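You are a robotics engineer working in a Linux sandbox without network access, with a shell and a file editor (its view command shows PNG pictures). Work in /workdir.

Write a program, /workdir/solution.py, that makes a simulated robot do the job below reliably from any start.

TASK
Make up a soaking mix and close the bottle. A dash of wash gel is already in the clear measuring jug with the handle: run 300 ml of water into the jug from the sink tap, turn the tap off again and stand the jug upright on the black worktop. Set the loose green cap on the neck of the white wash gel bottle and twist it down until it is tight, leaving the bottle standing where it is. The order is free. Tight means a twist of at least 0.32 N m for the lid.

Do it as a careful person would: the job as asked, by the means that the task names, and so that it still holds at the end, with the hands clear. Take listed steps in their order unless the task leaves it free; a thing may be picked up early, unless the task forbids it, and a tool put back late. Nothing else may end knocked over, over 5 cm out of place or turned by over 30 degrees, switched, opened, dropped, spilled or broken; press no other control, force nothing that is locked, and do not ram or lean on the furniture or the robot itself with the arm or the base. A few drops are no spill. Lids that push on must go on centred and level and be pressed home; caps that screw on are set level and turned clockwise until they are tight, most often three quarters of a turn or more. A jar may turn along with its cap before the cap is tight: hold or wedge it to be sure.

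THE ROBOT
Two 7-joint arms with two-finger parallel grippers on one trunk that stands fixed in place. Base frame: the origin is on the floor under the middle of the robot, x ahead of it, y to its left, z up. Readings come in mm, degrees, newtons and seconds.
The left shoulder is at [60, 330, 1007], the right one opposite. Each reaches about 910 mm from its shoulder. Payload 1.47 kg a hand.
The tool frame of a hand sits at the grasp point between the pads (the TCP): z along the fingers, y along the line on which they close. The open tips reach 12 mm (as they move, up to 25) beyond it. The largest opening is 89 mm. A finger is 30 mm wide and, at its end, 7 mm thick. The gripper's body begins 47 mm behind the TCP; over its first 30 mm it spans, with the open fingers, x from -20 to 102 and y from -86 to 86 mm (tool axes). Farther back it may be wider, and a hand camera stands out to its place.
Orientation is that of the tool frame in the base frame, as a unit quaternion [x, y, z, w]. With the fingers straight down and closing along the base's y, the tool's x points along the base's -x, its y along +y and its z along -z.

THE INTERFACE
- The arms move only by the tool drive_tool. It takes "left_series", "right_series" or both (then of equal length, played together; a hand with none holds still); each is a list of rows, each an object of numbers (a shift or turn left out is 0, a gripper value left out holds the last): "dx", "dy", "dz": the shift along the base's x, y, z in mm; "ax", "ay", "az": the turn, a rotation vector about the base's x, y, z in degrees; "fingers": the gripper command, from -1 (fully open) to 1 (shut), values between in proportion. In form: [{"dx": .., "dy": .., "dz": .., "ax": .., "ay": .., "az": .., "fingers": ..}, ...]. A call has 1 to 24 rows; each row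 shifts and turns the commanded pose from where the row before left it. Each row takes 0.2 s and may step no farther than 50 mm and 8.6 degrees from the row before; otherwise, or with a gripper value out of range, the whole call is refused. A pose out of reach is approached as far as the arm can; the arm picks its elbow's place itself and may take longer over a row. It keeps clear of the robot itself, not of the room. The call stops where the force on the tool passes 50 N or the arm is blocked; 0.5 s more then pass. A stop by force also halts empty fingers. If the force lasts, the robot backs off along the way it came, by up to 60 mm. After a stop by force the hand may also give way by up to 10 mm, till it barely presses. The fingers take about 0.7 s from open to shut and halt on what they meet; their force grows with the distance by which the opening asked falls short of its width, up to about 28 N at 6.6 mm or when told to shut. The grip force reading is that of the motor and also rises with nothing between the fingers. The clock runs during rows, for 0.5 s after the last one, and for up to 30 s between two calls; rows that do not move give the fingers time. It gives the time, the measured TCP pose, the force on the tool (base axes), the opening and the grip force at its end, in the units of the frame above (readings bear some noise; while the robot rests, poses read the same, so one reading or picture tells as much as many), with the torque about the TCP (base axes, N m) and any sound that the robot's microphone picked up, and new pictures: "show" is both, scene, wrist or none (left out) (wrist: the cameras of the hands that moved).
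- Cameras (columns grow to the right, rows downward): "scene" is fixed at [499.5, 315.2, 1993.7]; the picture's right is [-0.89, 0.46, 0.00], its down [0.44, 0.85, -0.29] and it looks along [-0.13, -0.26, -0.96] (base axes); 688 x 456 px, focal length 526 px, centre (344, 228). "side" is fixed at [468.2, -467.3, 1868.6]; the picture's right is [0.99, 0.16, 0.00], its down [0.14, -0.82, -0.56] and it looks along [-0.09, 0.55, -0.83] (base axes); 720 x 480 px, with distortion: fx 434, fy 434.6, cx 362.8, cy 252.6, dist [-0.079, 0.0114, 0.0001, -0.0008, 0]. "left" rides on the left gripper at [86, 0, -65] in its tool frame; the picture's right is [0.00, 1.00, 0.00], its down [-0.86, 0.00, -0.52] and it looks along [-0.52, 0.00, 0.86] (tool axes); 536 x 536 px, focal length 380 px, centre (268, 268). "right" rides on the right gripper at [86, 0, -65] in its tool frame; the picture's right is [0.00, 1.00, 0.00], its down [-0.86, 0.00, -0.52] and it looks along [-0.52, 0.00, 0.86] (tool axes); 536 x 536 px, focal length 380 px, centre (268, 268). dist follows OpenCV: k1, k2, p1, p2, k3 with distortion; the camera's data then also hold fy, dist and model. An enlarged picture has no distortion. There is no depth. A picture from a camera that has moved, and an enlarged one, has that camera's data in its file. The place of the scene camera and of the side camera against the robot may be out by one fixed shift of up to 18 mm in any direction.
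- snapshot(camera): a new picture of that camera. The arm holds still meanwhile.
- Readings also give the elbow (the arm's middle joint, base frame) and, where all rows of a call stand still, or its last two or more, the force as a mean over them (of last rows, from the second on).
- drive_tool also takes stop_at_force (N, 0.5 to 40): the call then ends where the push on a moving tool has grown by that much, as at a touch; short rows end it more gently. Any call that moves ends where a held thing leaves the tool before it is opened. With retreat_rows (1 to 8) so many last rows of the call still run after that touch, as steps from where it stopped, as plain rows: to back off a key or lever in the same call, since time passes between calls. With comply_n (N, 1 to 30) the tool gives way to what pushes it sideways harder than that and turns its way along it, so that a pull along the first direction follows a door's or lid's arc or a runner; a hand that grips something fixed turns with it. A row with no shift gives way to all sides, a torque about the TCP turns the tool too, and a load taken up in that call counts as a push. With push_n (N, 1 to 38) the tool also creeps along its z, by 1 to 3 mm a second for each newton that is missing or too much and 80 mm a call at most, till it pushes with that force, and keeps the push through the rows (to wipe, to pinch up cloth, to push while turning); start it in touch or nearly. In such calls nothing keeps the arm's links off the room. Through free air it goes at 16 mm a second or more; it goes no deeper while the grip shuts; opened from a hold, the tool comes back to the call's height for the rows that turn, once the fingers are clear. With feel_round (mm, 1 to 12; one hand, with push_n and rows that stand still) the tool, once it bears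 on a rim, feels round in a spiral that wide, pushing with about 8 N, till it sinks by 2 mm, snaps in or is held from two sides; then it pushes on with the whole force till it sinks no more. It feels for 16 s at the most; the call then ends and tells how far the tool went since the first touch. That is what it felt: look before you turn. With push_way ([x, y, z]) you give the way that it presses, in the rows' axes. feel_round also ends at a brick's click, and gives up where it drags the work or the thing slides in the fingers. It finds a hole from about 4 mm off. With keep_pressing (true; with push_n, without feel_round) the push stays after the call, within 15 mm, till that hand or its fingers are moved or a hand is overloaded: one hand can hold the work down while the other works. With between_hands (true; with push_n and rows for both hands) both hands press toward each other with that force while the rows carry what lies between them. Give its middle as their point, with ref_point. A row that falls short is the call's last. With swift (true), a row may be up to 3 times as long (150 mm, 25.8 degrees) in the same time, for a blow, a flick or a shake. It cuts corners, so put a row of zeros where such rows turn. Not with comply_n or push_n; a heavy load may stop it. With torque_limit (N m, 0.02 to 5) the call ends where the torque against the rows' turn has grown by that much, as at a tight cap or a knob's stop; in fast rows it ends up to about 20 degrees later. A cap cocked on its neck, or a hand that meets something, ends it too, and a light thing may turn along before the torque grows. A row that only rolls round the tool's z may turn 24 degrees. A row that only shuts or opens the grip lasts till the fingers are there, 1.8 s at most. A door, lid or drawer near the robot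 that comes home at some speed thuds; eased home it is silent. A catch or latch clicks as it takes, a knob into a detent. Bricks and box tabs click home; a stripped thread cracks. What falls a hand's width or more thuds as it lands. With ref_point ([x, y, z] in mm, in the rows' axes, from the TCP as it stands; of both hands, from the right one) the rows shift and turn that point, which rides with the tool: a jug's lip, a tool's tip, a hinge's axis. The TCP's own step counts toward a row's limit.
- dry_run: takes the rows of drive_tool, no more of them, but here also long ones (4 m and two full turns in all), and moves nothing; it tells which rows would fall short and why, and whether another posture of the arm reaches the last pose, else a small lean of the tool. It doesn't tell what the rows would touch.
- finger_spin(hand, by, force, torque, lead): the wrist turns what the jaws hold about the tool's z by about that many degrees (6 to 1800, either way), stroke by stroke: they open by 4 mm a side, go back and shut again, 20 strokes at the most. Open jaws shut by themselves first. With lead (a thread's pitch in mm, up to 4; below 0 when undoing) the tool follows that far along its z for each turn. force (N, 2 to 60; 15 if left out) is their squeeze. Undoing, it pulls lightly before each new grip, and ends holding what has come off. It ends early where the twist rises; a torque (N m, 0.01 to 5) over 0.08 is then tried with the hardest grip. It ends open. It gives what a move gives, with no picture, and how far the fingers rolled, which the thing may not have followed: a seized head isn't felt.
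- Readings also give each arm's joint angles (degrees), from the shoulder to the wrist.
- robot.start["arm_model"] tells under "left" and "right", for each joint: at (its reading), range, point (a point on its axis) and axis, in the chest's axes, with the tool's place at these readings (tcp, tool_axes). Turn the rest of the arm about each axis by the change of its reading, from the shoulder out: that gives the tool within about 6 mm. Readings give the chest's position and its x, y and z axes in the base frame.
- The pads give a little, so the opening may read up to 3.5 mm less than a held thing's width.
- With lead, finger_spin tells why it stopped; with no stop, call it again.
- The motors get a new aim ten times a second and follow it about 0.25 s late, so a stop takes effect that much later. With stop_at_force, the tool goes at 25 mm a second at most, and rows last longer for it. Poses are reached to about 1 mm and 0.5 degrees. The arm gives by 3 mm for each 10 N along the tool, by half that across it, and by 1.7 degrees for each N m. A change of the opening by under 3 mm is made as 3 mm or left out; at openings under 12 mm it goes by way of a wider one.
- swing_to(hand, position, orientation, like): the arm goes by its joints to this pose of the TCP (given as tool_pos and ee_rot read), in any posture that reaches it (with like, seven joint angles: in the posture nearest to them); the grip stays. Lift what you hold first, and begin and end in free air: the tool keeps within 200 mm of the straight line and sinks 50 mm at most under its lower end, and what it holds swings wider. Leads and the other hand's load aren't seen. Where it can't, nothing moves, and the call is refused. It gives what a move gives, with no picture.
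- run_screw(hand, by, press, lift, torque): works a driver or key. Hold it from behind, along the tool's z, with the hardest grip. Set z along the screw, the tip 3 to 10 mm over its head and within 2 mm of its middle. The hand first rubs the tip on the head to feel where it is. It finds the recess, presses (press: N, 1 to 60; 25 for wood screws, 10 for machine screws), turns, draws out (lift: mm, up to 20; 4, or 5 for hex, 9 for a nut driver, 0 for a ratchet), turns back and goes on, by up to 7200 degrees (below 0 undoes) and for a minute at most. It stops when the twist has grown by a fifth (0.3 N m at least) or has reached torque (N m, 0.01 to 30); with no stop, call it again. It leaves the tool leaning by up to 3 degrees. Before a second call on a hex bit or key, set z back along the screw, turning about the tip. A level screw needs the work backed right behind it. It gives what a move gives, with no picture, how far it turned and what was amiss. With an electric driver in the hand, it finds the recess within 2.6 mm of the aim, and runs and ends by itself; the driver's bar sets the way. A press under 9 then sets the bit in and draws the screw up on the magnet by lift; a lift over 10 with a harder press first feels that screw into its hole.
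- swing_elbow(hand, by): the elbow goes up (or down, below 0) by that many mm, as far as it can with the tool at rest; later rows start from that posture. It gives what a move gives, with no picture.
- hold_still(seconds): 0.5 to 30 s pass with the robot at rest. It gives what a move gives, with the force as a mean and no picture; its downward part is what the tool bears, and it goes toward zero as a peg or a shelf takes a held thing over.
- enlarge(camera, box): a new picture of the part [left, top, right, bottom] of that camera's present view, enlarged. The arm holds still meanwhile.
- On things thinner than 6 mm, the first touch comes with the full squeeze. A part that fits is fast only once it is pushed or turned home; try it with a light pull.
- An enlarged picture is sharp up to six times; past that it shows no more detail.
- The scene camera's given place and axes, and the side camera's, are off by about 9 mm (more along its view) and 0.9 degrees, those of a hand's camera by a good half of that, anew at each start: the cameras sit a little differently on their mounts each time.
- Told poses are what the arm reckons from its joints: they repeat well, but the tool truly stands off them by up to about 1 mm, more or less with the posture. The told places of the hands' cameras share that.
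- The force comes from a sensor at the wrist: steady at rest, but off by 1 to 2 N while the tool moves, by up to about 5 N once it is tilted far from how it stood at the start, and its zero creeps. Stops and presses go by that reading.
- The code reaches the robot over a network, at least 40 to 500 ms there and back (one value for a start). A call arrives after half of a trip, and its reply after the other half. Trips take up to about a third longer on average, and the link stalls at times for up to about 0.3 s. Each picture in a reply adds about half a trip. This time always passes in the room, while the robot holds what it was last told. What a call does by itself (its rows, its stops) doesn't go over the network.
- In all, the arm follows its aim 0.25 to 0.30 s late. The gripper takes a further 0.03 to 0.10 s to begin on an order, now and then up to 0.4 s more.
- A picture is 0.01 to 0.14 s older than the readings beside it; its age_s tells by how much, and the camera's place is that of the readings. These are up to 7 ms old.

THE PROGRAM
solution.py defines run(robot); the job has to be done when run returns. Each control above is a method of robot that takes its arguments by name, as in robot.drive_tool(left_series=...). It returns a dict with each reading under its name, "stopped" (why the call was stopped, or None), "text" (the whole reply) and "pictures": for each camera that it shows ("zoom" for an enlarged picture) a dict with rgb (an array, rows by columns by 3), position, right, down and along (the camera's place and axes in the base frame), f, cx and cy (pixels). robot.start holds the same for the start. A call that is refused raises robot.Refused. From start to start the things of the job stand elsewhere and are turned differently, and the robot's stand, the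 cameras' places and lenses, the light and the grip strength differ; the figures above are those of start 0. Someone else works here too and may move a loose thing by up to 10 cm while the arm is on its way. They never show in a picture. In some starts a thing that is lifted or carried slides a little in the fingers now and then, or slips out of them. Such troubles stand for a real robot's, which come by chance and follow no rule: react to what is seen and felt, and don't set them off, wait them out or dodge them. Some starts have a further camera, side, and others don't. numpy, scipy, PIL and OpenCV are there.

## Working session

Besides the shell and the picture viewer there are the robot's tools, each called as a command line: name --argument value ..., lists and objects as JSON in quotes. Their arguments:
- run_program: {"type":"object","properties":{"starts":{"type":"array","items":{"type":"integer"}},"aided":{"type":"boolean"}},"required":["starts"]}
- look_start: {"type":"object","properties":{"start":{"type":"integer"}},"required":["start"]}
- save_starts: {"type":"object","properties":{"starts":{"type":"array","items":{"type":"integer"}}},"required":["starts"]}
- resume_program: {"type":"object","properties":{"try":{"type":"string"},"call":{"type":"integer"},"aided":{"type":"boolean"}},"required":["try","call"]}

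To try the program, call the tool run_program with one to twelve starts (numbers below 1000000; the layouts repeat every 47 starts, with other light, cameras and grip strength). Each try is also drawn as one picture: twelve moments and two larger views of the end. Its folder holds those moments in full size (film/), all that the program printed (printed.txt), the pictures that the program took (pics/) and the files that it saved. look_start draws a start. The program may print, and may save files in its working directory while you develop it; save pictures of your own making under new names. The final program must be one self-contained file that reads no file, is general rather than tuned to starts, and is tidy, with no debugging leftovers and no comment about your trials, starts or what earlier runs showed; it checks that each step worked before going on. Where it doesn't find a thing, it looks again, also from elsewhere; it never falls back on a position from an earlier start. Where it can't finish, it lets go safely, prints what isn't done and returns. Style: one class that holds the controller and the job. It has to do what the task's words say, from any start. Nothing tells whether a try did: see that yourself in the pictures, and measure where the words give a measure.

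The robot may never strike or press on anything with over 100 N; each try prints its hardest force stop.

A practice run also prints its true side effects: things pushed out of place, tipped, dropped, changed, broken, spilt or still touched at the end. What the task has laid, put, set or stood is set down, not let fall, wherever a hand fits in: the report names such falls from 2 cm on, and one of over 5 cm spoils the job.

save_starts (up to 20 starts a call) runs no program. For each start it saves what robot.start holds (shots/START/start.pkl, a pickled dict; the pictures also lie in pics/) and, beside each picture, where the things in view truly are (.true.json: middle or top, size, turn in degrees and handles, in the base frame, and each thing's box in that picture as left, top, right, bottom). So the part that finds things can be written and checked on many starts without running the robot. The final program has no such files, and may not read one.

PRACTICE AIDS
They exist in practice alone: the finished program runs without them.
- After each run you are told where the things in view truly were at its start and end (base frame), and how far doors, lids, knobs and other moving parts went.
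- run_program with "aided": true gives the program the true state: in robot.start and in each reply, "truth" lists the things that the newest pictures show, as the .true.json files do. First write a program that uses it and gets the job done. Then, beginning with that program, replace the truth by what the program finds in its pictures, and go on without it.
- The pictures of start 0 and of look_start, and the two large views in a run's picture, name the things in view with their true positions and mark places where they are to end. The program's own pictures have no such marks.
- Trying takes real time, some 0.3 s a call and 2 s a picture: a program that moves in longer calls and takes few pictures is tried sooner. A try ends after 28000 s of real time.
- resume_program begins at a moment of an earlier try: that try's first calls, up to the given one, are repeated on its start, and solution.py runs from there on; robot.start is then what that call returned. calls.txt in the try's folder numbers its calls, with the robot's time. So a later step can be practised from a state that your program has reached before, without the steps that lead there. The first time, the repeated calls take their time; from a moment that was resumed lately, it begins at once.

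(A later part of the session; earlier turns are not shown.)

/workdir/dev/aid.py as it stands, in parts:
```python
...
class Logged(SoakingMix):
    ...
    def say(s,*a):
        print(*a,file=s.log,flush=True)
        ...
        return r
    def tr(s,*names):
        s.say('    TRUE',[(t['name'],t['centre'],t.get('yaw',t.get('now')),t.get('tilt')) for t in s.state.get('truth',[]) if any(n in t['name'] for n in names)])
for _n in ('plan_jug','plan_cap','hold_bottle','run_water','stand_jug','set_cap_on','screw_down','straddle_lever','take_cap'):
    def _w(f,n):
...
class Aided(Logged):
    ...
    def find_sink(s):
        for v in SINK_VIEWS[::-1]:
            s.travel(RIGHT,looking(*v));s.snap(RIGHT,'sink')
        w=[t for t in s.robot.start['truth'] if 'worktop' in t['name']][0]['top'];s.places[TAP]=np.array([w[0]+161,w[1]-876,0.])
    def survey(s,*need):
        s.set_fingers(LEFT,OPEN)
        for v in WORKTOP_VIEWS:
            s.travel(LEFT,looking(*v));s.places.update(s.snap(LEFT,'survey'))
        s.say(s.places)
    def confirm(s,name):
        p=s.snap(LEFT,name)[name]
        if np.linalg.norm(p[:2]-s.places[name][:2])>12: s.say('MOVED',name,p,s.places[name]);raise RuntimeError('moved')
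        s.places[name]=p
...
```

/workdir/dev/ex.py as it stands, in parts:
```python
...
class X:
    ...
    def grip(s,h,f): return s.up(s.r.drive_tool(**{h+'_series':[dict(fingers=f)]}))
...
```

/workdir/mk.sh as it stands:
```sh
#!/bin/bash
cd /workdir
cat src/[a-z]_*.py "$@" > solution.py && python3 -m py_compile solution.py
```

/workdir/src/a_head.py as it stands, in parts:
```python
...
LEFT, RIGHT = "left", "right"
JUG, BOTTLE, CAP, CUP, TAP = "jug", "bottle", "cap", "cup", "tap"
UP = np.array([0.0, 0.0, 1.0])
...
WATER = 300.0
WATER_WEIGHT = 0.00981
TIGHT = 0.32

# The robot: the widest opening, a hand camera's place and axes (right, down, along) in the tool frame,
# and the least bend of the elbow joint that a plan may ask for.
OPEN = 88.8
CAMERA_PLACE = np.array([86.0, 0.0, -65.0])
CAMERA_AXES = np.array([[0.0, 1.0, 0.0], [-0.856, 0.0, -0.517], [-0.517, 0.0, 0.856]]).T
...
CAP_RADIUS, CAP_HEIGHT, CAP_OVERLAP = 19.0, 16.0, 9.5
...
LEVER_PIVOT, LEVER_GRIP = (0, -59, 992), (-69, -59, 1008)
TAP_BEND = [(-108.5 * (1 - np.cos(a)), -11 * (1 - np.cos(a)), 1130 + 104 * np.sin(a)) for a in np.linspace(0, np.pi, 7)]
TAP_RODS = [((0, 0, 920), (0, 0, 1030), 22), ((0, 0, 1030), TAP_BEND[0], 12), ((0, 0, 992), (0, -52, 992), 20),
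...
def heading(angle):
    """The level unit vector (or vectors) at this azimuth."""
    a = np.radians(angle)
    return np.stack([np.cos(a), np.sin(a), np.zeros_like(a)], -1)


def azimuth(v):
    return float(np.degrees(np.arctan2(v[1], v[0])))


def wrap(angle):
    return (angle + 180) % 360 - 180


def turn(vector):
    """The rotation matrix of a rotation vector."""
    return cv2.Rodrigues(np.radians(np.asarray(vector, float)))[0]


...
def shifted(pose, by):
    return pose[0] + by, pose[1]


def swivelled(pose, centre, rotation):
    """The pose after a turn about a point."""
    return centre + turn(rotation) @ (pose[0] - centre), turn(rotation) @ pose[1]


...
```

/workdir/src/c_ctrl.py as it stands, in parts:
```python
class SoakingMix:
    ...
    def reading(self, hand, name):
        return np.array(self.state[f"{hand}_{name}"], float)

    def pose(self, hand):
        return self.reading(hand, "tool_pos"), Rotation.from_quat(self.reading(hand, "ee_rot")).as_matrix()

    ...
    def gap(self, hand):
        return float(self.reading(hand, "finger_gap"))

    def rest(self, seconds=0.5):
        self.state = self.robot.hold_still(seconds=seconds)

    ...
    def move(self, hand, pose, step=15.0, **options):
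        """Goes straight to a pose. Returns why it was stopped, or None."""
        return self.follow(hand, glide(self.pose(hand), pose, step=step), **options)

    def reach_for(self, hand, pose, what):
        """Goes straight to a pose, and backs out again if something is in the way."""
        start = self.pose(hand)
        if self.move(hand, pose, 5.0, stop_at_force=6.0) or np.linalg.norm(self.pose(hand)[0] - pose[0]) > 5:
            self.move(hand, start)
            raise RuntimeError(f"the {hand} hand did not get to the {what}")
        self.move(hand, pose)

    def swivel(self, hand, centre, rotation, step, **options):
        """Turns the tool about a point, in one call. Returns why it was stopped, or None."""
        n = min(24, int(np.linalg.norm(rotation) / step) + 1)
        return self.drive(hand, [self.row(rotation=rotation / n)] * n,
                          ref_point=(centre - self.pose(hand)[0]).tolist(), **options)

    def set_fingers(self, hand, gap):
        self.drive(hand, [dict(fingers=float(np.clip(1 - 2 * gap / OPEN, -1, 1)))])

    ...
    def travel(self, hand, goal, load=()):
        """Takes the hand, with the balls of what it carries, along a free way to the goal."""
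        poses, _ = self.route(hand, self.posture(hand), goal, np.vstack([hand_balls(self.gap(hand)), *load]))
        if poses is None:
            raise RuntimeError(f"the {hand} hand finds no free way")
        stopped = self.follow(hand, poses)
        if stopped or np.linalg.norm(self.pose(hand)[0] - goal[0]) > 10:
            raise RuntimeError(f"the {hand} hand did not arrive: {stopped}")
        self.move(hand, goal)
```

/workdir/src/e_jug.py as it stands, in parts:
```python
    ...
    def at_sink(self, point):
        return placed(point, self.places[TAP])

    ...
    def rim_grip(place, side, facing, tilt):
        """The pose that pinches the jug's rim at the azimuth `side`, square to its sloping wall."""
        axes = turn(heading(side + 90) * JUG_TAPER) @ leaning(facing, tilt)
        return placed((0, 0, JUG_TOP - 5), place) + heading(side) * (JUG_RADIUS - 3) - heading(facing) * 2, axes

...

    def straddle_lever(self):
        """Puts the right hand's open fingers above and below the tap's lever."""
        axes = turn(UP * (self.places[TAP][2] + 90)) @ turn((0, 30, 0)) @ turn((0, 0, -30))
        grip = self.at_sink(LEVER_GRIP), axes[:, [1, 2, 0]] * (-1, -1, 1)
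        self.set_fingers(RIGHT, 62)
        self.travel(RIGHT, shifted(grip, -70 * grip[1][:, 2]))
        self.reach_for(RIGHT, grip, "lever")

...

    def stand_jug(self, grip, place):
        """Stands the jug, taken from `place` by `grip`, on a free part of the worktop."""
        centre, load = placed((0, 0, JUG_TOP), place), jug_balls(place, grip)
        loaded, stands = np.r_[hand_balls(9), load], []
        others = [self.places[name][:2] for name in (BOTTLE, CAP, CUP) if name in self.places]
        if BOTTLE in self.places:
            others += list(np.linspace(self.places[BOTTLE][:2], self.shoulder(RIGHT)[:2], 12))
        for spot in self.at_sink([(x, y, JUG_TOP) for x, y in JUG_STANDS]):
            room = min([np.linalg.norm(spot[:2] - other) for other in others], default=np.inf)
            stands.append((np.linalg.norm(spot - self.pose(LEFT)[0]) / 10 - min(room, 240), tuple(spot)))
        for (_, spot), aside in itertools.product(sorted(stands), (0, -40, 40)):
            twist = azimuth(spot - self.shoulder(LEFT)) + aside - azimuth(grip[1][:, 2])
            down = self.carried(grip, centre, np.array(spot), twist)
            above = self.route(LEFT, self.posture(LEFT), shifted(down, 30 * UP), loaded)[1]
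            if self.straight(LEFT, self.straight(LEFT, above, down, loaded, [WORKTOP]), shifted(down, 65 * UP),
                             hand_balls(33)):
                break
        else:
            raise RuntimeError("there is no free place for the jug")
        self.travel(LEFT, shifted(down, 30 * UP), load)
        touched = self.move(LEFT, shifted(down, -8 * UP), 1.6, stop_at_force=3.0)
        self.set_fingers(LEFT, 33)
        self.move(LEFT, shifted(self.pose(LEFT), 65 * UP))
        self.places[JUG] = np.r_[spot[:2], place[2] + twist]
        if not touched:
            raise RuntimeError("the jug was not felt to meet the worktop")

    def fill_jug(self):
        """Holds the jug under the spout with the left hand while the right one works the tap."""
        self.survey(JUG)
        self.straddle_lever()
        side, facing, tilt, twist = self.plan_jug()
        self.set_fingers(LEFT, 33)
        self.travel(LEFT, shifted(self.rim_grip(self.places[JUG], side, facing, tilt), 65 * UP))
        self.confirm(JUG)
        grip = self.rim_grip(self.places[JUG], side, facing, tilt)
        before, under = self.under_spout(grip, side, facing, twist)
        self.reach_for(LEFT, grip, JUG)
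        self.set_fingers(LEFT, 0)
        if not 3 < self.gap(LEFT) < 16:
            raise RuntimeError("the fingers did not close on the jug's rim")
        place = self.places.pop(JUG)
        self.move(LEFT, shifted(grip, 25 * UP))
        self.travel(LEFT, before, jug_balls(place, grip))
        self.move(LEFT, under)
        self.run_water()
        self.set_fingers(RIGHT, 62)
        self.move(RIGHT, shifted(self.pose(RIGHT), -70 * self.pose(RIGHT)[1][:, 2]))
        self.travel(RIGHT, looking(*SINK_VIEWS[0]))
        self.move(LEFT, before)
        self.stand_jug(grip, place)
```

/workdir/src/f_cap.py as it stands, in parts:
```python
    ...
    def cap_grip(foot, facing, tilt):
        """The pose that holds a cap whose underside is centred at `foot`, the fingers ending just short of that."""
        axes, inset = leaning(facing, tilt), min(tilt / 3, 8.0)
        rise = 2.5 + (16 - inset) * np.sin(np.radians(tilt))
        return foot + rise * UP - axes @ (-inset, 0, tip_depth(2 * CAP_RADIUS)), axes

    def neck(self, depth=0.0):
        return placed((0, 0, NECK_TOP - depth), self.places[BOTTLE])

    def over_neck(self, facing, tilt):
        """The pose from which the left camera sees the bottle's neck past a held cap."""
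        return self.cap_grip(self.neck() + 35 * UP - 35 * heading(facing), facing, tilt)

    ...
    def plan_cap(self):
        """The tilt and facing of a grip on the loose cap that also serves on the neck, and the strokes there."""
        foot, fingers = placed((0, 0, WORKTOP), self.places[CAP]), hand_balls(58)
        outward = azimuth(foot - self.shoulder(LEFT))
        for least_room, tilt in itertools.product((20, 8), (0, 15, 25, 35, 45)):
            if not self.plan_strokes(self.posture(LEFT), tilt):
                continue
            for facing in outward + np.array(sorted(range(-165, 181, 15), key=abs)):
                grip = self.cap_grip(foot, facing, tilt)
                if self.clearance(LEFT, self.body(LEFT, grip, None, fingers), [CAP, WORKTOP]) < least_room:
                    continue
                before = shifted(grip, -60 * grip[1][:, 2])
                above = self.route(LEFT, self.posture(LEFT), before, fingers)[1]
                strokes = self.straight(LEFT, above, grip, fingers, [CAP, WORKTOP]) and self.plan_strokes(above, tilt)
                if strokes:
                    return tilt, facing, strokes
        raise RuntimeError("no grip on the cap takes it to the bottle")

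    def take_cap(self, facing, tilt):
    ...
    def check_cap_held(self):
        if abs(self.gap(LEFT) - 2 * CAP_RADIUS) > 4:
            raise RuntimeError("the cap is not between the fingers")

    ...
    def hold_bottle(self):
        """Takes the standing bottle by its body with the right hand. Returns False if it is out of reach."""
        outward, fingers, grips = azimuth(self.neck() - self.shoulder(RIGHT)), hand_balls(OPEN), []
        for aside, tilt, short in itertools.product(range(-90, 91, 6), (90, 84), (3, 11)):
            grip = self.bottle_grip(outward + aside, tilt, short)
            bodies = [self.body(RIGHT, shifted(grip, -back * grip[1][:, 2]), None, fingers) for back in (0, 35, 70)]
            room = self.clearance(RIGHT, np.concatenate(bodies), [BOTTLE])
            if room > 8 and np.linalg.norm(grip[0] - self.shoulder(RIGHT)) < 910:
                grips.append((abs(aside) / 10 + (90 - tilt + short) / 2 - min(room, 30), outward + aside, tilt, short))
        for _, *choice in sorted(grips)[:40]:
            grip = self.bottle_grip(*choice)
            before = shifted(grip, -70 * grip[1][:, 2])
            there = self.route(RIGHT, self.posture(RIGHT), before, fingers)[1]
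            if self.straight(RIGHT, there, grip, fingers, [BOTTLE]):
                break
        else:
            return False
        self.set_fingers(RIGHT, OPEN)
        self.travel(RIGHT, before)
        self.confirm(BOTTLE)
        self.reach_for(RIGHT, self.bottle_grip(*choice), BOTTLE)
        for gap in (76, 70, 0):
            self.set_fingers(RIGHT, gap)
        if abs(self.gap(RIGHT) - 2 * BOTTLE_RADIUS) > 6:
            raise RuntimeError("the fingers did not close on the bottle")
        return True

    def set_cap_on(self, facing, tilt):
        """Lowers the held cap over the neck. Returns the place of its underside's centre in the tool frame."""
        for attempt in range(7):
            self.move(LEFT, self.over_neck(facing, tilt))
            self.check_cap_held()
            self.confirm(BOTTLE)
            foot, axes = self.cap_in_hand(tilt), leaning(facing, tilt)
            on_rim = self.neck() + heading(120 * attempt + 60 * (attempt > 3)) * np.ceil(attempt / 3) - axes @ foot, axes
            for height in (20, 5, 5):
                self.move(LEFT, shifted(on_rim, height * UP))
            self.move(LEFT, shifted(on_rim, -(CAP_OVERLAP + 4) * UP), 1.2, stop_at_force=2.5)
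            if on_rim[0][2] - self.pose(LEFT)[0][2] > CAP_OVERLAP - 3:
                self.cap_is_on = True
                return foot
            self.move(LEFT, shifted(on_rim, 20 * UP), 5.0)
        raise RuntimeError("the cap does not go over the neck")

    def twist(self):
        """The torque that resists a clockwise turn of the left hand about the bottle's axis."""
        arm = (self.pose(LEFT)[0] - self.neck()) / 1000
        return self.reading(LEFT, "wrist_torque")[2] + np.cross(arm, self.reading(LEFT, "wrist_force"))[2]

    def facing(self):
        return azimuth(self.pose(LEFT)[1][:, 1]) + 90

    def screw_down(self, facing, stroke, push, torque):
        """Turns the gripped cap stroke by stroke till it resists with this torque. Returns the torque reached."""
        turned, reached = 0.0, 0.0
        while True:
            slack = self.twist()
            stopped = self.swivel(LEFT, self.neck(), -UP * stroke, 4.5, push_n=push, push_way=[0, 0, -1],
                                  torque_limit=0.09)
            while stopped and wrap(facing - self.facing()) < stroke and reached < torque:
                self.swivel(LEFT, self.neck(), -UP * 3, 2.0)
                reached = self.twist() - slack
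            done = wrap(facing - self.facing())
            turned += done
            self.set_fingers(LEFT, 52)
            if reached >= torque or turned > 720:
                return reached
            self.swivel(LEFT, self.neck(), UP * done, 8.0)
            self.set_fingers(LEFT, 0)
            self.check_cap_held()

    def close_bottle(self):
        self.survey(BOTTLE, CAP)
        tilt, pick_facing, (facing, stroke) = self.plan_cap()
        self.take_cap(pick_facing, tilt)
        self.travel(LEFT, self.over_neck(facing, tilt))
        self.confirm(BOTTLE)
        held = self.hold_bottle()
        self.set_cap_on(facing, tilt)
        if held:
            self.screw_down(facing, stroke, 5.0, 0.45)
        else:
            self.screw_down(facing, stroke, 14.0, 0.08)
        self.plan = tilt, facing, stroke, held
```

View /tmp/m.png

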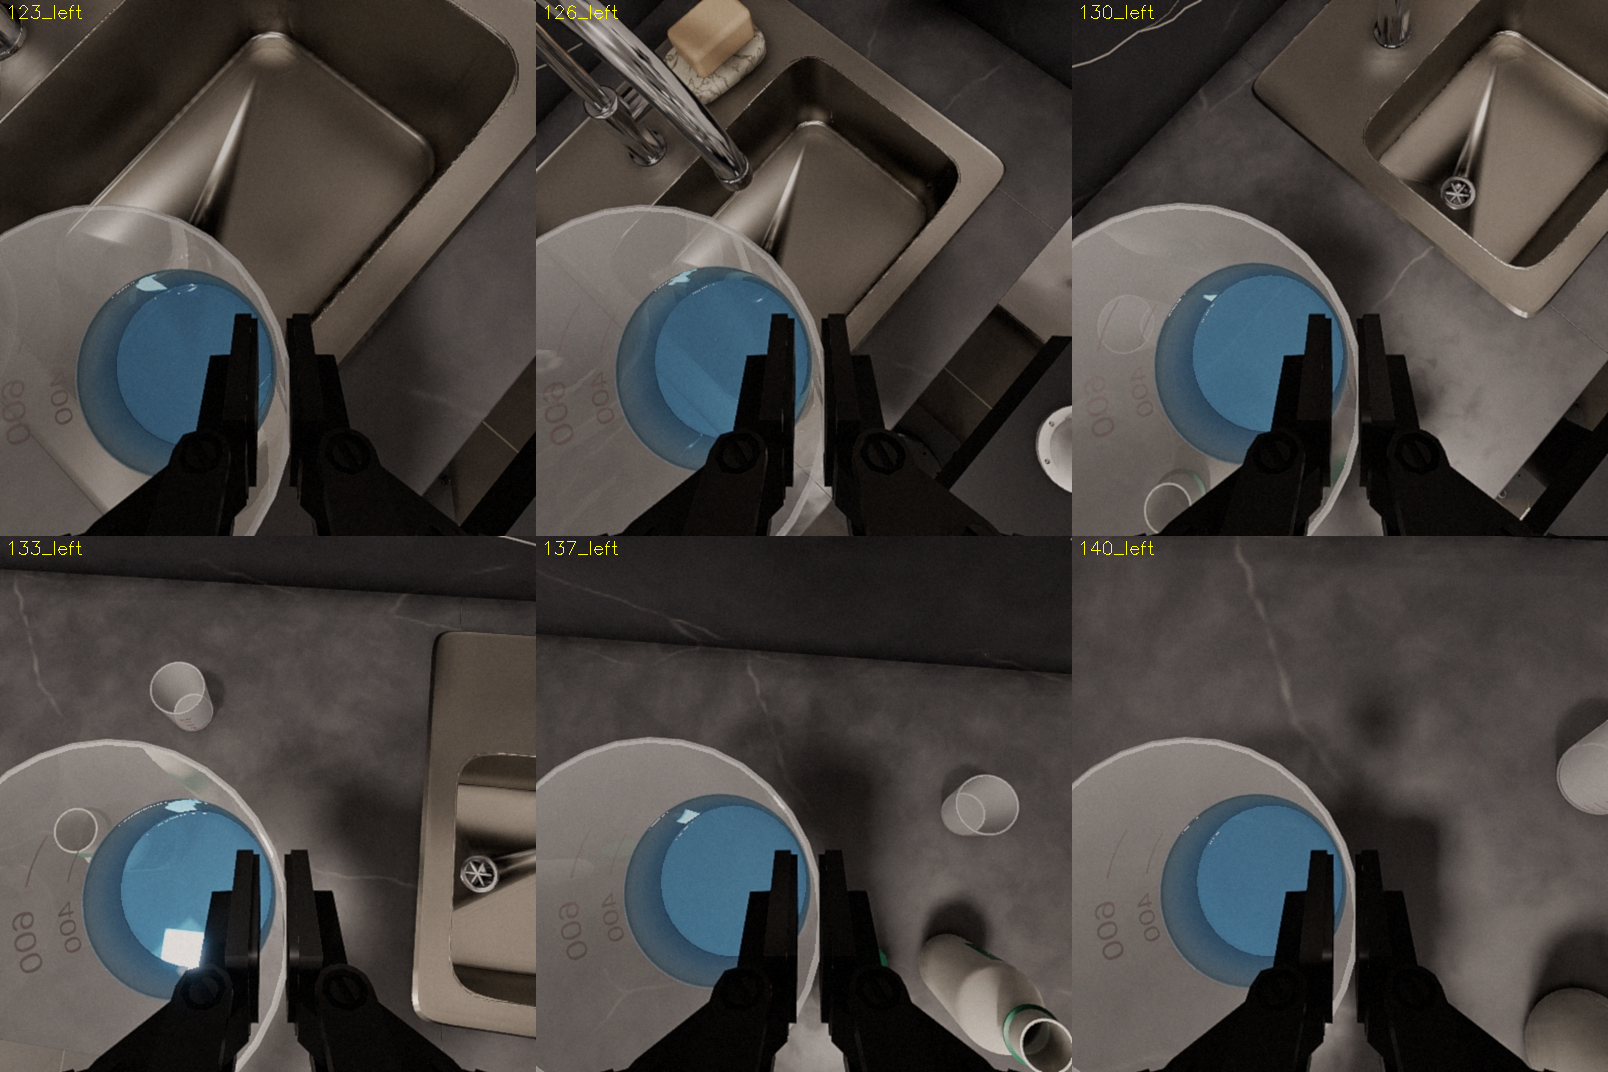

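```bash
cd /workdir; python3 - <<'E'
s=open('src/c_ctrl.py').read()
s=s.replace('''    def reach_for(self''','''    def settle(self, hand, pose):
        """Goes straight to a pose and corrects what is left over."""
        for _ in range(4):
            self.move(hand, pose)
            if np.linalg.norm(self.pose(hand)[0] - pose[0]) < 0.35:
                return

    def reach_for(self''')
s=s.replace('''            raise RuntimeError(f"the {hand} hand did not arrive: {stopped}")
        self.move(hand, goal)
''','''            raise RuntimeError(f"the {hand} hand did not arrive: {stopped}")
''')
open('src/c_ctrl.py','w').write(s)
s=open('src/e_jug.py').read()
a=s.index('    def straddle_lever');b=s.index('    def stand_jug')
s=s[:a]+'''    def lever_grip(self, lift=0.0):
        """The pose of the right hand with a finger above and one below the lever, lifted by this angle."""
        yaw = self.places[TAP][2]
        shut = self.at_sink(LEVER_GRIP), turn(UP * yaw) @ LEVER_GRIP_AXES
        return swivelled(shut, self.at_sink(LEVER_PIVOT), heading(yaw + 90) * lift)

    def straddle_lever(self):
        self.set_fingers(RIGHT, 62)
        self.travel(RIGHT, backed(self.lever_grip(), 70))
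        self.reach_for(RIGHT, self.lever_grip(), "lever")

    def pour(self, empty):
        """Runs the tap, more and more slowly, till the jug is about to have its water."""
        lift, change, flow, history = 0.0, 5.0, 0.0, []
        while self.water + 1.8 * flow < WATER:
            if abs(change) > 0.7:
                lift, change, history = lift + change, 0.0, []
                if lift > 25 or self.move(RIGHT, self.lever_grip(lift)):
                    raise RuntimeError("no water gets into the jug")
            self.water = (empty - self.force(LEFT)) / WATER_WEIGHT
            if self.gap(LEFT) < 2:
                raise RuntimeError("the jug slipped from the fingers")
            history.append((self.state["time"], self.water))
            if len(history) > 2:
                flow = np.polyfit(*np.transpose(history[-4:]), 1)[0]
                change = np.clip((np.clip((WATER - self.water) / 9, 4, 18) - flow) / 2.5, -4, 2.5)

    def run_water(self):
        """Works the tap till the jug in the left hand has gained the water's weight, and leaves it shut."""
        empty = self.force(LEFT, 2.0) + self.water * WATER_WEIGHT
        for _ in range(4):
            self.set_fingers(RIGHT, 0)
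            if not 24 < self.gap(RIGHT) < 46:
                raise RuntimeError("the fingers did not close on the lever")
            try:
                self.pour(empty)
            finally:
                self.move(RIGHT, self.lever_grip(-2.5))
                self.set_fingers(RIGHT, 62)
                self.move(RIGHT, self.lever_grip())
            first, self.water = ((empty - self.force(LEFT, 2.0)) / WATER_WEIGHT for _ in range(2))
            if self.water > WATER - 7 and self.water - first < 3:
                return
        raise RuntimeError("the tap does not give the right amount")

'''+s[b:]
s=s.replace("self.move(RIGHT, shifted(self.pose(RIGHT), -70 * self.pose(RIGHT)[1][:, 2]))","self.move(RIGHT, backed(self.lever_grip(), 70))")
s=s.replace("min(room, 240)","min(room, 170)").replace("JUG_TOP - 5), place)","JUG_TOP - 10), place)")
open('src/e_jug.py','w').write(s)
s=open('src/a_head.py').read()
s=s.replace('''def swivelled''','''def backed(pose, by):
    """The pose drawn back along its fingers."""
    return shifted(pose, -by * pose[1][:, 2])


def swivelled''')
s=s.replace('''TAP_BEND = ''','''LEVER_GRIP_AXES = Rotation.from_euler("zx", (-30, -120), degrees=True).as_matrix()
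TAP_BEND = ''',1)
s=s.replace('''LEVER_GRIP_AXES = Rotation.from_euler("zx", (-30, -120), degrees=True).as_matrix()''','''LEVER_GRIP_AXES = Rotation.from_euler("yx", (30, -120), degrees=True).as_matrix()''')
s=s.replace('''# The robot: the widest opening, a hand camera's place and axes (right, down, along) in the tool frame,
# and the least bend of the elbow joint that a plan may ask for.
OPEN = 88.8
''','''# The robot: the widest opening, the place of the force sensor, a hand camera's place and axes (right, down,
# along) in the tool frame, and the least bend of the elbow joint that a plan may ask for.
OPEN = 88.8
SENSOR_PLACE = np.array([0.0, 0.0, -165.0])
''')
open('src/a_head.py','w').write(s)
s=open('src/f_cap.py').read()
s=s.replace("shifted(grip, -60 * grip[1][:, 2])","backed(grip, 60)").replace("shifted(grip, -70 * grip[1][:, 2])","backed(grip, 70)").replace("shifted(grip, -back * grip[1][:, 2])","backed(grip, back)")
s=s.replace('''            for height in (20, 5, 5):
                self.move(LEFT, shifted(on_rim, height * UP))
''','''            self.move(LEFT, shifted(on_rim, 20 * UP))
            self.settle(LEFT, shifted(on_rim, 4 * UP))
''')
a=s.index('    def twist')
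s=s[:a]+'''    def twist(self):
        """The reading of the torque that resists a clockwise turn of the left hand about the bottle's axis."""
        self.rest()
        place, axes = self.pose(LEFT)
        sensor = axes @ SENSOR_PLACE / 1000
        at_sensor = self.reading(LEFT, "wrist_torque") - np.cross(sensor, self.reading(LEFT, "wrist_force"))
        return (at_sensor + np.cross((place - self.neck()) / 1000 + sensor, self.reading(LEFT, "mean force")))[2]

    def regrip_cap(self, facing, tilt):
        """Opens the fingers and takes them round the cap on the neck to this facing."""
        self.set_fingers(LEFT, 52)
        self.swivel(LEFT, self.neck(), UP * wrap(facing - 90 - azimuth(self.pose(LEFT)[1][:, 1])), 7.0)
        self.settle(LEFT, self.cap_grip(self.neck(CAP_OVERLAP + 1), facing, tilt))

    def run_cap_down(self, facing, tilt, stroke, push):
        """Turns the gripped cap clockwise, stroke by stroke, till it meets its seat."""
        for _ in range(int(450 / stroke)):
            if self.swivel(LEFT, self.neck(), -UP * stroke, 4.5, push_n=push, push_way=[0, 0, -1], torque_limit=0.09):
                return
            self.regrip_cap(facing, tilt)
            self.set_fingers(LEFT, 0)
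            self.check_cap_held()

    def tighten_gripped(self, facing, tilt):
        """Tightens the cap of the held bottle in small steps. Returns the twist that it took."""
        self.regrip_cap(facing, tilt)
        slack = self.twist()
        self.set_fingers(LEFT, 0)
        self.check_cap_held()
        for _ in range(14):
            self.swivel(LEFT, self.neck(), -UP * 2.5, 3.0)
            twist = self.twist()
            if twist - slack > 1.45 * TIGHT:
                break
        self.set_fingers(LEFT, 52)
        return twist - self.twist()

    def close_bottle(self):
        self.survey(BOTTLE, CAP)
        tilt, pick_facing, (facing, stroke) = self.plan_cap()
        self.take_cap(pick_facing, tilt)
        self.travel(LEFT, self.over_neck(facing, tilt))
        self.confirm(BOTTLE)
        held = self.hold_bottle()
        self.set_cap_on(facing, tilt)
        self.run_cap_down(facing, tilt, stroke, 5.0 if held else 14.0)
        if held:
            self.tighten_gripped(facing, tilt)
        else:
            self.regrip_cap(facing, tilt)
        self.move(LEFT, shifted(self.pose(LEFT), 40 * UP))
        if held:
            self.set_fingers(RIGHT, OPEN)
            self.move(RIGHT, backed(self.pose(RIGHT), 70))
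        self.confirm(BOTTLE)
'''
open('src/f_cap.py','w').write(s)
s=open('dev/aid.py').read()
s=s.replace("'screw_down',","'run_cap_down','tighten_gripped',")
s=s.replace('''    def tr(s''','''    def settle(s,hand,pose):
        super().settle(hand,pose);s.say('   settled',np.round(s.pose(hand)[0]-pose[0],2))
    def twist(s):
        r=super().twist();s.say('   twist %.3f'%r,s.state['left_wrist_torque'],s.state['left_wrist_force'],s.state['left_mean force']);return r
    def force(s,*a):
        r=super().force(*a);s.say('   force %.1f %.3f'%(s.state['time'],r),'water %.1f'%s.water);return r
    def tr(s''',1)
open('dev/aid.py','w').write(s)
E
cat > /tmp/t.py <<'E'
def run(robot):
    j=Aided(robot)
    j.find_sink()
    j.fill_jug()
    j.close_bottle()
E
./mk.sh dev/aid.py /tmp/t.py; python3 -c "
from solution import *
print(np.round(LEVER_GRIP_AXES.T,3))"
```

```text
[[ 0.866 -0.433  0.25 ]
 [ 0.    -0.5   -0.866]
 [ 0.5    0.75  -0.433]]
```

run_program --starts '[18,6,0,11]' --aided true

```text
start 18: the program crashed; ended at 12 s after 7 calls; force stops 0; side effects: none; picture: runs/015_start18/film.png
truly, at the start (base frame, mm): measuring jug middle [723.0, 50.0, 985.0], turned 37.0 degrees; wash gel bottle middle [717.0, 407.0, 1019.0], turned 159.0 degrees; lid middle [570.0, 350.0, 928.0], turned -90.0 degrees; tumble dryer power key middle [354.0, 173.0, 808.0], slid to -0.0 (shut 0.0, open 3.0)
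truly, at the end (base frame, mm): measuring jug middle [723.0, 50.0, 985.0], turned 37.0 degrees; wash gel bottle middle [717.0, 407.0, 1019.0], turned 159.0 degrees; sink tap middle [774.0, -283.0, 997.0], turned to -0.0 degrees (shut 0.0, open 50.0); lid middle [570.0, 350.0, 928.0], turned -90.0 degrees; tumble dryer power key middle [354.0, 173.0, 808.0], slid to -0.0 (shut 0.0, open 3.0); laundry soap bar middle [805.0, -385.0, 969.0], turned -95.0 degrees
truly, parts that move: tumble dryer power key slides from 0 (shut) to 3 (open) mm: -0 at the start, -0 to -0 on the way, -0 at the end; sink tap turns from 0 (shut) to 50 (open) degrees: -0 at the start, -0 to -0 on the way, -0 at the end
Traceback (most recent call last):
  File "solution.py", line 731, in run
    j.find_sink()
    ~~~~~~~~~~~^^
  File "solution.py", line 709, in find_sink
    w=[t for t in s.robot.start['truth'] if 'worktop' in t['name']][0]['top'];s.places[TAP]=np.array([w[0]+161,w[1]-876,0.])
      ~~~~~~~~~~~~~~~~~~~~~~~~~~~~~~~~~~~~~~~~~~~~~~~~~~~~~~~~~~~~~^^^
IndexError: list index out of range

start 6: the program ran to its end; ended at 308 s after 217 calls; force stops 0; side effects: none; picture: runs/015_start6/film.png
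truly, at the start (base frame, mm): measuring jug middle [610.0, 103.0, 985.0], turned -96.0 degrees; black worktop top [630.0, 700.0, 920.0], turned -90.0 degrees; wash gel bottle middle [699.0, 413.0, 1019.0], turned 37.0 degrees; lid middle [570.0, 400.0, 928.0], turned -90.0 degrees
truly, at the end (base frame, mm): measuring jug middle [472.0, 552.0, 985.0], turned 25.0 degrees; wash gel bottle middle [698.0, 414.0, 1019.0], turned 14.0 degrees; lid middle [698.0, 414.0, 1114.0], turned 53.0 degrees; dosing cup middle [750.0, 216.0, 955.0], turned -90.0 degrees; sink tap middle [774.0, -233.0, 997.0], turned to 0.0 degrees (shut 0.0, open 50.0); laundry soap bar middle [805.0, -335.0, 969.0], turned -95.0 degrees
truly, parts that move: sink tap turns from 0 (shut) to 50 (open) degrees: -0 at the start, -0 to 10.5 on the way, 0 at the end

start 0: the program ran to its end; ended at 302 s after 218 calls; force stops 0; side effects: none; picture: runs/015_start0/film.png
truly, at the start (base frame, mm): measuring jug middle [523.0, 69.0, 985.0], turned 83.0 degrees; black worktop top [580.0, 650.0, 920.0], turned -90.0 degrees; wash gel bottle middle [402.0, 340.0, 1019.0], turned 64.0 degrees
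truly, at the end (base frame, mm): measuring jug middle [715.0, 151.0, 985.0], turned 111.0 degrees; black worktop top [580.0, 650.0, 920.0], turned -90.0 degrees; wash gel bottle middle [402.0, 340.0, 1019.0], turned 64.0 degrees; lid middle [402.0, 340.0, 1114.0], turned 56.0 degrees; dosing cup middle [563.0, 200.0, 955.0], turned -90.0 degrees
truly, parts that move: sink tap turns from 0 (shut) to 50 (open) degrees: -0 at the start, -0 to 10.8 on the way, -0 at the end

start 11: the program crashed; ended at 13 s after 7 calls; force stops 0; side effects: none; picture: runs/015_start11/film.png
truly, at the start (base frame, mm): measuring jug middle [636.0, 12.0, 985.0], turned 146.0 degrees; wash gel bottle middle [333.0, 4.0, 1019.0], turned 65.0 degrees; dosing cup middle [614.0, 150.0, 955.0], turned -90.0 degrees; lid middle [520.0, 300.0, 928.0], turned -90.0 degrees
truly, at the end (base frame, mm): measuring jug middle [636.0, 12.0, 985.0], turned 146.0 degrees; wash gel bottle middle [333.0, 4.0, 1019.0], turned 65.0 degrees; sink tap middle [724.0, -333.0, 997.0], turned to -0.0 degrees (shut 0.0, open 50.0); dosing cup middle [614.0, 150.0, 955.0], turned -90.0 degrees; lid middle [520.0, 300.0, 928.0], turned -90.0 degrees; laundry soap bar middle [755.0, -435.0, 969.0], turned -95.0 degrees; soap dish middle [755.0, -425.0, 935.0], turned -98.0 degrees
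truly, parts that move: sink tap turns from 0 (shut) to 50 (open) degrees: -0 at the start, -0 to -0 on the way, -0 at the end
Traceback (most recent call last):
  File "solution.py", line 731, in run
    j.find_sink()
    ~~~~~~~~~~~^^
  File "solution.py", line 709, in find_sink
    w=[t for t in s.robot.start['truth'] if 'worktop' in t['name']][0]['top'];s.places[TAP]=np.array([w[0]+161,w[1]-876,0.])
      ~~~~~~~~~~~~~~~~~~~~~~~~~~~~~~~~~~~~~~~~~~~~~~~~~~~~~~~~~~~~~^^^
IndexError: list index out of range
```

```bash
cd /workdir; for s in 18 6 0 11; do echo "=== $s"; grep -E "^<<|MOVED|STOP|settled|twist|'fingers': 1.0" runs/015_start$s/log.txt | cut -c1-190 | sed 's/np.float64//g; s/ q \[[^]]*\]//'; done
```

```text
=== 18
=== 6
<< straddle_lever None cpu 0.0 water 0.0
<< plan_jug ((-183.77278918733867), (-93.77278918733867), 40, (32.99999999999999)) cpu 0.1 water 0.0
  52.9 l n=1  {'fingers': 1.0} [562.8, 130.1, 1040.0] F [1.0, -0.2, -0.7] T [-0.03, 0.15, -0.09] g 8.8 23.7  
  67.1 r n=1  {'fingers': 1.0} [722.6, -235.1, 1007.9] F [-1.5, 0.3, 0.1] T [-0.42, -0.07, -0.21] g 33.1 23.7  
 105.4 r n=1  {'fingers': 1.0} [723.0, -233.3, 1008.1] F [-1.2, 0.4, 0.4] T [-0.24, -0.03, -0.15] g 34.0 23.9  
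 116.6 r n=1  {'fingers': 1.0} [721.7, -234.8, 1007.2] F [-1.4, 0.3, 0.1] T [-0.08, -0.05, -0.15] g 33.1 24.0  
<< run_water None cpu 0.3 water 326.2
 147.8 l n=25 {'stop_at_force': 3.0}  [470.3, 497.3, 1042.7] F [-1.3, 0.7, -1.7] T [-0.33, -0.08, -0.13] g 8.5 23.8  STOP stopped in row 21 (left hand): the
<< stand_jug None cpu 0.1 water 326.2
<< plan_cap (15, (-22.182384064959855), (29.90255404626421, 45)) cpu 3.1 water 326.2
 186.1 l n=1  {'fingers': 1.0} [568.8, 400.5, 949.3] F [-0.3, 0.4, 0.2] T [-0.06, -0.02, 0.0] g 37.6 23.8  
<< take_cap None cpu 0.1 water 326.2
<< hold_bottle False cpu 0.1 water 326.2
   settled [-0.17  0.26 -0.1 ]
 204.0 l n=15 {'stop_at_force': 2.5}  [698.8, 413.5, 1137.2] F [-0.3, 0.6, 0.5] T [-0.04, -0.07, -0.03] g 37.6 23.9  STOP stopped in row 15 (left hand): the f
<< set_cap_on [-7.23878069 -0.40024444 27.15050384] cpu 0.1 water 326.2
   settled [ 0.27  0.57 -0.51]
 223.1 l n=1  {'fingers': 1.0} [698.2, 412.5, 1136.7] F [-0.5, 0.1, 0.4] T [-0.08, -0.09, -0.03] g 37.6 24.1  
   settled [-0.13 -0.53  0.09]
 240.1 l n=1  {'fingers': 1.0} [697.8, 411.6, 1137.4] F [-0.6, 0.0, 0.5] T [-0.07, -0.11, -0.03] g 37.3 23.2  
   settled [0.37 0.77 0.19]
 256.5 l n=1  {'fingers': 1.0} [698.3, 412.9, 1137.5] F [-0.4, 0.0, 0.4] T [-0.09, -0.11, -0.02] g 37.3 24.3  
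   settled [-0.13 -0.33 -0.21]
 273.2 l n=1  {'fingers': 1.0} [697.7, 411.7, 1137.0] F [-0.4, 0.2, 0.2] T [-0.07, -0.06, -0.03] g 37.3 23.9  
   settled [ 0.07 -1.03 -0.21]
 290.4 l n=1  {'fingers': 1.0} [697.0, 411.5, 1137.2] F [-1.2, 0.5, 1.0] T [0.01, 0.09, -0.03] g 37.6 23.4  
 295.0 l n=11 {'push_n': 14.0, 'torque_limit': 0.09}  [696.5, 414.1, 1136.5] F [-0.8, 0.7, 0.8] T [-0.05, -0.01, -0.03] g 37.6 23.6  STOP stopped in row 11 (l
<< run_cap_down None cpu 0.3 water 326.2
   settled [-0.53 -0.73 -0.01]
=== 0
<< straddle_lever None cpu 0.0 water 0.0
<< plan_jug ((-141.25303967771174), (-51.25303967771175), 40, (0.0)) cpu 0.1 water 0.0
  54.4 l n=1  {'fingers': 1.0} [480.8, 17.9, 1040.4] F [0.3, 0.4, 0.0] T [-0.06, -0.09, 0.01] g 8.8 27.5  
  67.2 r n=1  {'fingers': 1.0} [672.1, -285.0, 1008.1] F [-1.9, 2.7, 2.5] T [-0.48, 0.06, -0.24] g 33.3 27.7  
 103.4 r n=1  {'fingers': 1.0} [673.6, -286.9, 1008.5] F [-1.0, 2.3, 2.5] T [-0.52, 0.17, -0.19] g 34.3 28.0  
<< run_water None cpu 0.2 water 316.0
 139.8 l n=25 {'stop_at_force': 3.0}  [701.9, 88.3, 1040.5] F [0.0, -0.3, -2.1] T [-0.12, 0.08, 0.05] g 8.8 27.9  STOP stopped in row 23 (left hand): the forc
<< stand_jug None cpu 0.1 water 316.0
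<< plan_cap (0, (2.491942906037773), (51.677660487393645, 100)) cpu 0.1 water 316.0
 176.5 l n=1  {'fingers': 1.0} [520.4, 349.8, 946.6] F [-0.1, 0.1, 0.1] T [-0.02, -0.03, 0.01] g 37.7 27.8  
<< take_cap None cpu 0.1 water 316.0
 203.3 r n=1  {'fingers': 1.0} [402.9, 336.7, 1031.2] F [-2.4, 1.5, 2.6] T [-0.35, -0.08, -0.26] g 64.3 28.1  
<< hold_bottle True cpu 0.8 water 316.0
   settled [ 0.   -0.1   0.12]
 218.3 l n=15 {'stop_at_force': 2.5}  [402.0, 340.2, 1135.3] F [0.6, 0.3, 0.4] T [0.04, -0.02, 0.01] g 37.7 27.7  STOP stopped in row 14 (left hand): the force
<< set_cap_on [ 0.          0.         26.38326913] cpu 0.1 water 316.0
   settled [-0.8  -0.3   0.32]
 240.0 l n=1  {'fingers': 1.0} [401.4, 339.5, 1134.3] F [0.0, 0.0, 0.2] T [-0.03, -0.05, -0.01] g 37.7 28.3  
   settled [0.   0.   0.32]
 260.1 l n=1  {'fingers': 1.0} [402.0, 340.0, 1134.2] F [-0.2, 0.2, 0.4] T [-0.02, -0.03, 0.01] g 37.7 27.6  
 264.3 l n=23 {'push_n': 5.0, 'torque_limit': 0.09}  [402.0, 339.8, 1133.7] F [-0.8, 0.2, 0.4] T [0.03, -0.02, -0.11] g 37.7 27.7  STOP stopped in row 12 (left 
<< run_cap_down None cpu 0.2 water 316.0
   settled [ 1.   -0.2   0.02]
   twist 0.010 [-0.05, -0.06, 0.01] [-0.4, 0.3, 0.1] [-0.39, 0.23, 0.06]
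 277.4 l n=1  {'fingers': 1.0} [402.6, 340.0, 1134.0] F [-1.5, 0.5, -0.2] T [0.04, 0.04, 0.01] g 37.1 27.8  
   twist 0.180 [-0.11, -0.04, 0.18] [-0.1, 0.8, 0.1] [-0.03, 0.43, -0.1]
   twist 0.170 [0.3, 0.13, 0.17] [0.4, 1.4, 0.1] [0.56, 1.22, -0.1]
   twist 0.252 [0.3, 0.17, 0.25] [-0.5, 1.7, -0.2] [-0.48, 1.85, -0.17]
   twist 0.280 [0.23, 0.09, 0.28] [0.4, 2.2, 0.1] [0.22, 2.13, 0.13]
   twist 0.300 [0.37, 0.16, 0.3] [-0.3, 1.4, 0.4] [0.03, 1.33, 0.41]
   twist 0.370 [0.3, 0.12, 0.37] [0.4, 1.3, 0.3] [0.35, 1.36, 0.25]
   twist 0.371 [0.18, 0.26, 0.37] [0.0, 2.6, 0.4] [0.0, 2.37, 0.43]
   twist 0.471 [0.19, 0.05, 0.47] [0.5, 1.2, 0.5] [0.27, 1.46, 0.3]
   twist 0.510 [0.26, 0.11, 0.51] [0.8, 1.3, 0.0] [0.63, 1.71, 0.21]
   twist 0.010 [-0.01, -0.02, 0.01] [-0.1, 0.0, -0.3] [-0.23, -0.17, -0.09]
<< tighten_gripped 0.5005799201147938 cpu 0.2 water 316.0
=== 11
```

```bash
cd /workdir; for d in runs/011_start{0,1,3,4,6,8} runs/012* runs/013* runs/014* runs/015*; do echo $d $(stat -c '%y' $d/solution.py $d/calls.txt $d/film.png | cut -c12-19 | tr '\n' ' ') $(tail -1 $d/calls.txt); done; grep -A60 ">> run_water" runs/015_start6/log.txt | grep -v "^>>" | cut -c1-110 | sed -n 1,58p
```

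```text
runs/011_start0 00:20:41 00:00:00 00:00:00 17 24.1 s snapshot
runs/011_start1 00:21:22 00:00:00 00:00:00 17 24.5 s snapshot
runs/011_start3 00:20:37 00:00:00 00:00:00 17 30.2 s snapshot
runs/011_start4 00:20:01 00:00:00 00:00:00 17 26.6 s snapshot
runs/011_start6 00:20:00 00:00:00 00:00:00 17 24.6 s snapshot
runs/011_start8 00:19:58 00:00:00 00:00:00 24 45.2 s snapshot
runs/012_start2 00:37:38 00:00:00 00:00:00 6 11.2 s snapshot
runs/013_start2 00:39:21 00:00:00 00:00:00 214 357.0 s drive_tool
runs/014_start2 01:09:38 00:00:00 00:00:00 113 176.9 s snapshot
runs/015_start0 01:27:03 00:00:00 00:00:00 218 302.1 s snapshot
runs/015_start11 01:27:01 00:00:00 00:00:00 7 12.7 s snapshot
runs/015_start18 01:27:03 00:00:00 00:00:00 7 11.4 s snapshot
runs/015_start6 01:27:02 00:00:00 00:00:00 217 308.0 s snapshot
   force 65.7 -1.610 water 0.0
  67.1 r n=1  {'fingers': 1.0} [722.6, -235.1, 1007.9] F [-1.5, 0.3, 0.1] T [-0.42, -0.07, -0.21] g 33.1 23.7 
  67.9 r n=1   [723.1, -235.3, 1012.3] F [-2.0, 0.3, -3.5] T [-0.38, 0.09, -0.21] g 33.1 24.2 q [9, 24, -18, 9
   force 70.1 -1.630 water 0.0
   force 71.1 -1.660 water 2.0
   force 72.2 -1.710 water 5.1
  73.0 r n=1   [724.4, -235.2, 1015.9] F [-4.4, -1.5, -7.3] T [-0.54, 0.27, -0.2] g 33.1 23.9 q [10, 24, -18, 
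   force 75.2 -1.910 water 10.2
   force 76.2 -2.010 water 30.6
   force 77.3 -2.120 water 40.8
  78.2 r n=1   [725.3, -235.5, 1018.8] F [-5.8, -1.4, -7.1] T [-0.54, 0.43, -0.22] g 33.1 24.1 q [9, 25, -19, 
   force 80.3 -2.470 water 52.0
   force 81.4 -2.630 water 87.7
   force 82.4 -2.790 water 104.0
  83.2 r n=1   [726.0, -235.5, 1019.7] F [-6.4, -2.6, -8.4] T [-0.43, 0.51, -0.16] g 33.1 23.4 q [9, 25, -19, 
   force 85.4 -3.200 water 120.3
   force 86.4 -3.350 water 162.1
   force 87.5 -3.520 water 177.4
  88.3 r n=1   [725.3, -235.4, 1019.5] F [-8.6, -3.2, -7.6] T [-0.45, 0.59, -0.15] g 33.7 23.4 q [9, 25, -18, 
   force 90.5 -3.990 water 194.7
   force 91.5 -4.170 water 242.6
   force 92.6 -4.320 water 261.0
  93.6 r n=2   [721.5, -235.2, 1007.9] F [-8.1, -2.0, -4.9] T [-0.3, 0.26, -0.29] g 34.0 23.7 q [8, 22, -16, 1
  96.5 r n=1  {'fingers': -0.39639639639639634} [721.8, -235.1, 1008.6] F [-1.1, 0.1, -0.1] T [0.01, -0.07, -0
  97.4 r n=1   [723.1, -233.1, 1008.0] F [-0.5, 0.1, 0.2] T [-0.03, -0.01, -0.07] g 62.5 0.1 q [8, 23, -16, 10
   force 101.0 -4.580 water 276.2
   force 103.6 -4.670 water 276.2
 105.4 r n=1  {'fingers': 1.0} [723.0, -233.3, 1008.1] F [-1.2, 0.4, 0.4] T [-0.24, -0.03, -0.15] g 34.0 23.9 
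 106.2 r n=1   [722.1, -233.5, 1005.6] F [-0.8, 2.0, 1.9] T [-0.21, -0.08, -0.18] g 33.7 22.8 q [8, 22, -16, 1
 108.3 r n=1  {'fingers': -0.39639639639639634} [722.3, -234.9, 1005.4] F [-1.3, 0.4, -0.1] T [-0.01, -0.09, -
 109.1 r n=1   [721.6, -234.5, 1006.9] F [-1.1, 0.3, -0.2] T [0.01, -0.08, -0.13] g 61.9 0.1 q [8, 23, -16, 10
   force 112.8 -4.740 water 311.9
   force 115.3 -4.770 water 311.9
 116.6 r n=1  {'fingers': 1.0} [721.7, -234.8, 1007.2] F [-1.4, 0.3, 0.1] T [-0.08, -0.05, -0.15] g 33.1 24.0 
 117.4 r n=1   [721.0, -234.8, 1006.4] F [-2.5, 0.8, 1.9] T [-0.2, 0.27, -0.19] g 33.1 23.5 q [8, 22, -16, 102
 119.7 r n=1  {'fingers': -0.39639639639639634} [721.1, -235.1, 1005.9] F [-1.1, 0.2, -0.5] T [0.05, -0.1, -0.
 120.5 r n=1   [722.2, -234.9, 1006.8] F [-1.1, 0.3, 0.2] T [-0.04, -0.06, -0.15] g 61.6 0.0 q [8, 23, -16, 10
   force 124.2 -4.800 water 322.1
   force 126.7 -4.810 water 322.1
<< run_water None cpu 0.3 water 326.2
 127.6 r n=1  {'fingers': -0.39639639639639634} [722.3, -235.1, 1007.3] F [-0.9, 0.2, 0.0] T [-0.02, -0.05, -0
 129.2 r n=5   [686.9, -287.6, 1038.3] F [-0.8, 0.4, -0.2] T [-0.01, -0.07, -0.12] g 61.6 0.1 q [4, 16, -19, 1
 133.0 r n=10   [545.7, -377.9, 1316.0] F [-0.8, 0.3, -0.3] T [0.0, -0.11, -0.06] g 61.6 0.0 q [2, -21, -15, 1
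 136.5 l n=8   [464.4, -114.7, 1065.5] F [0.2, 0.2, -4.8] T [-0.14, 0.21, -0.03] g 8.8 24.0 q [66, -1, -19, 11
 142.0 l n=18   [469.7, 499.4, 1071.1] F [-1.3, 0.7, -3.5] T [-0.32, -0.15, -0.13] g 8.5 24.0 q [2, -36, -22, 
 147.8 l n=25 {'stop_at_force': 3.0}  [470.3, 497.3, 1042.7] F [-1.3, 0.7, -1.7] T [-0.33, -0.08, -0.13] g 8.5
 149.9 l n=1  {'fingers': 0.2567567567567567} [470.3, 497.3, 1042.8] F [-1.4, 0.9, 0.6] T [-0.12, -0.1, -0.13]
 151.6 l n=5   [470.1, 497.1, 1108.0] F [-1.4, 0.8, 0.5] T [-0.1, -0.11, -0.13] g 33.1 0.1 q [3, -37, -20, 140
<< stand_jug None cpu 0.1 water 326.2
 154.1 l n=1  {'fingers': -1.0} [470.2, 497.0, 1107.8] F [-1.3, 0.8, 0.5] T [-0.11, -0.1, -0.13] g 88.7 0.0 q 
 156.3 l n=8   [385.8, 382.0, 1316.5] F [-1.1, 0.7, 0.2] T [-0.1, -0.1, -0.07] g 88.7 0.1 q [19, -43, -13, 106
 159.9 l n=5   [550.1, 393.0, 1287.1] F [-1.0, 0.7, 0.5] T [-0.08, -0.07, -0.07] g 88.7 0.1 q [24, -20, -24, 9
 164.4 l n=8   [554.6, 136.8, 1285.2] F [-0.6, 0.7, 0.4] T [-0.06, -0.03, -0.05] g 88.7 0.0 q [33, -12, -10, 9
 167.4 l n=5   [388.4, 117.6, 1317.5] F [-0.6, 1.0, 0.1] T [-0.1, -0.06, -0.06] g 88.7 0.1 q [36, -32, 1, 102,
{'tap': array([ 791., -176.,    0.]), 'bottle': array([699., 413.,   0.]), 'cap': array([570., 400.,   0.]), '
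<< plan_cap (15, np.float64(-22.182384064959855), (29.90255404626421, 45)) cpu 3.1 water 326.2
 172.9 l n=1  {'fingers': -0.3063063063063063} [388.8, 117.5, 1317.8] F [-0.8, 0.7, 0.3] T [-0.07, -0.07, -0.0
```

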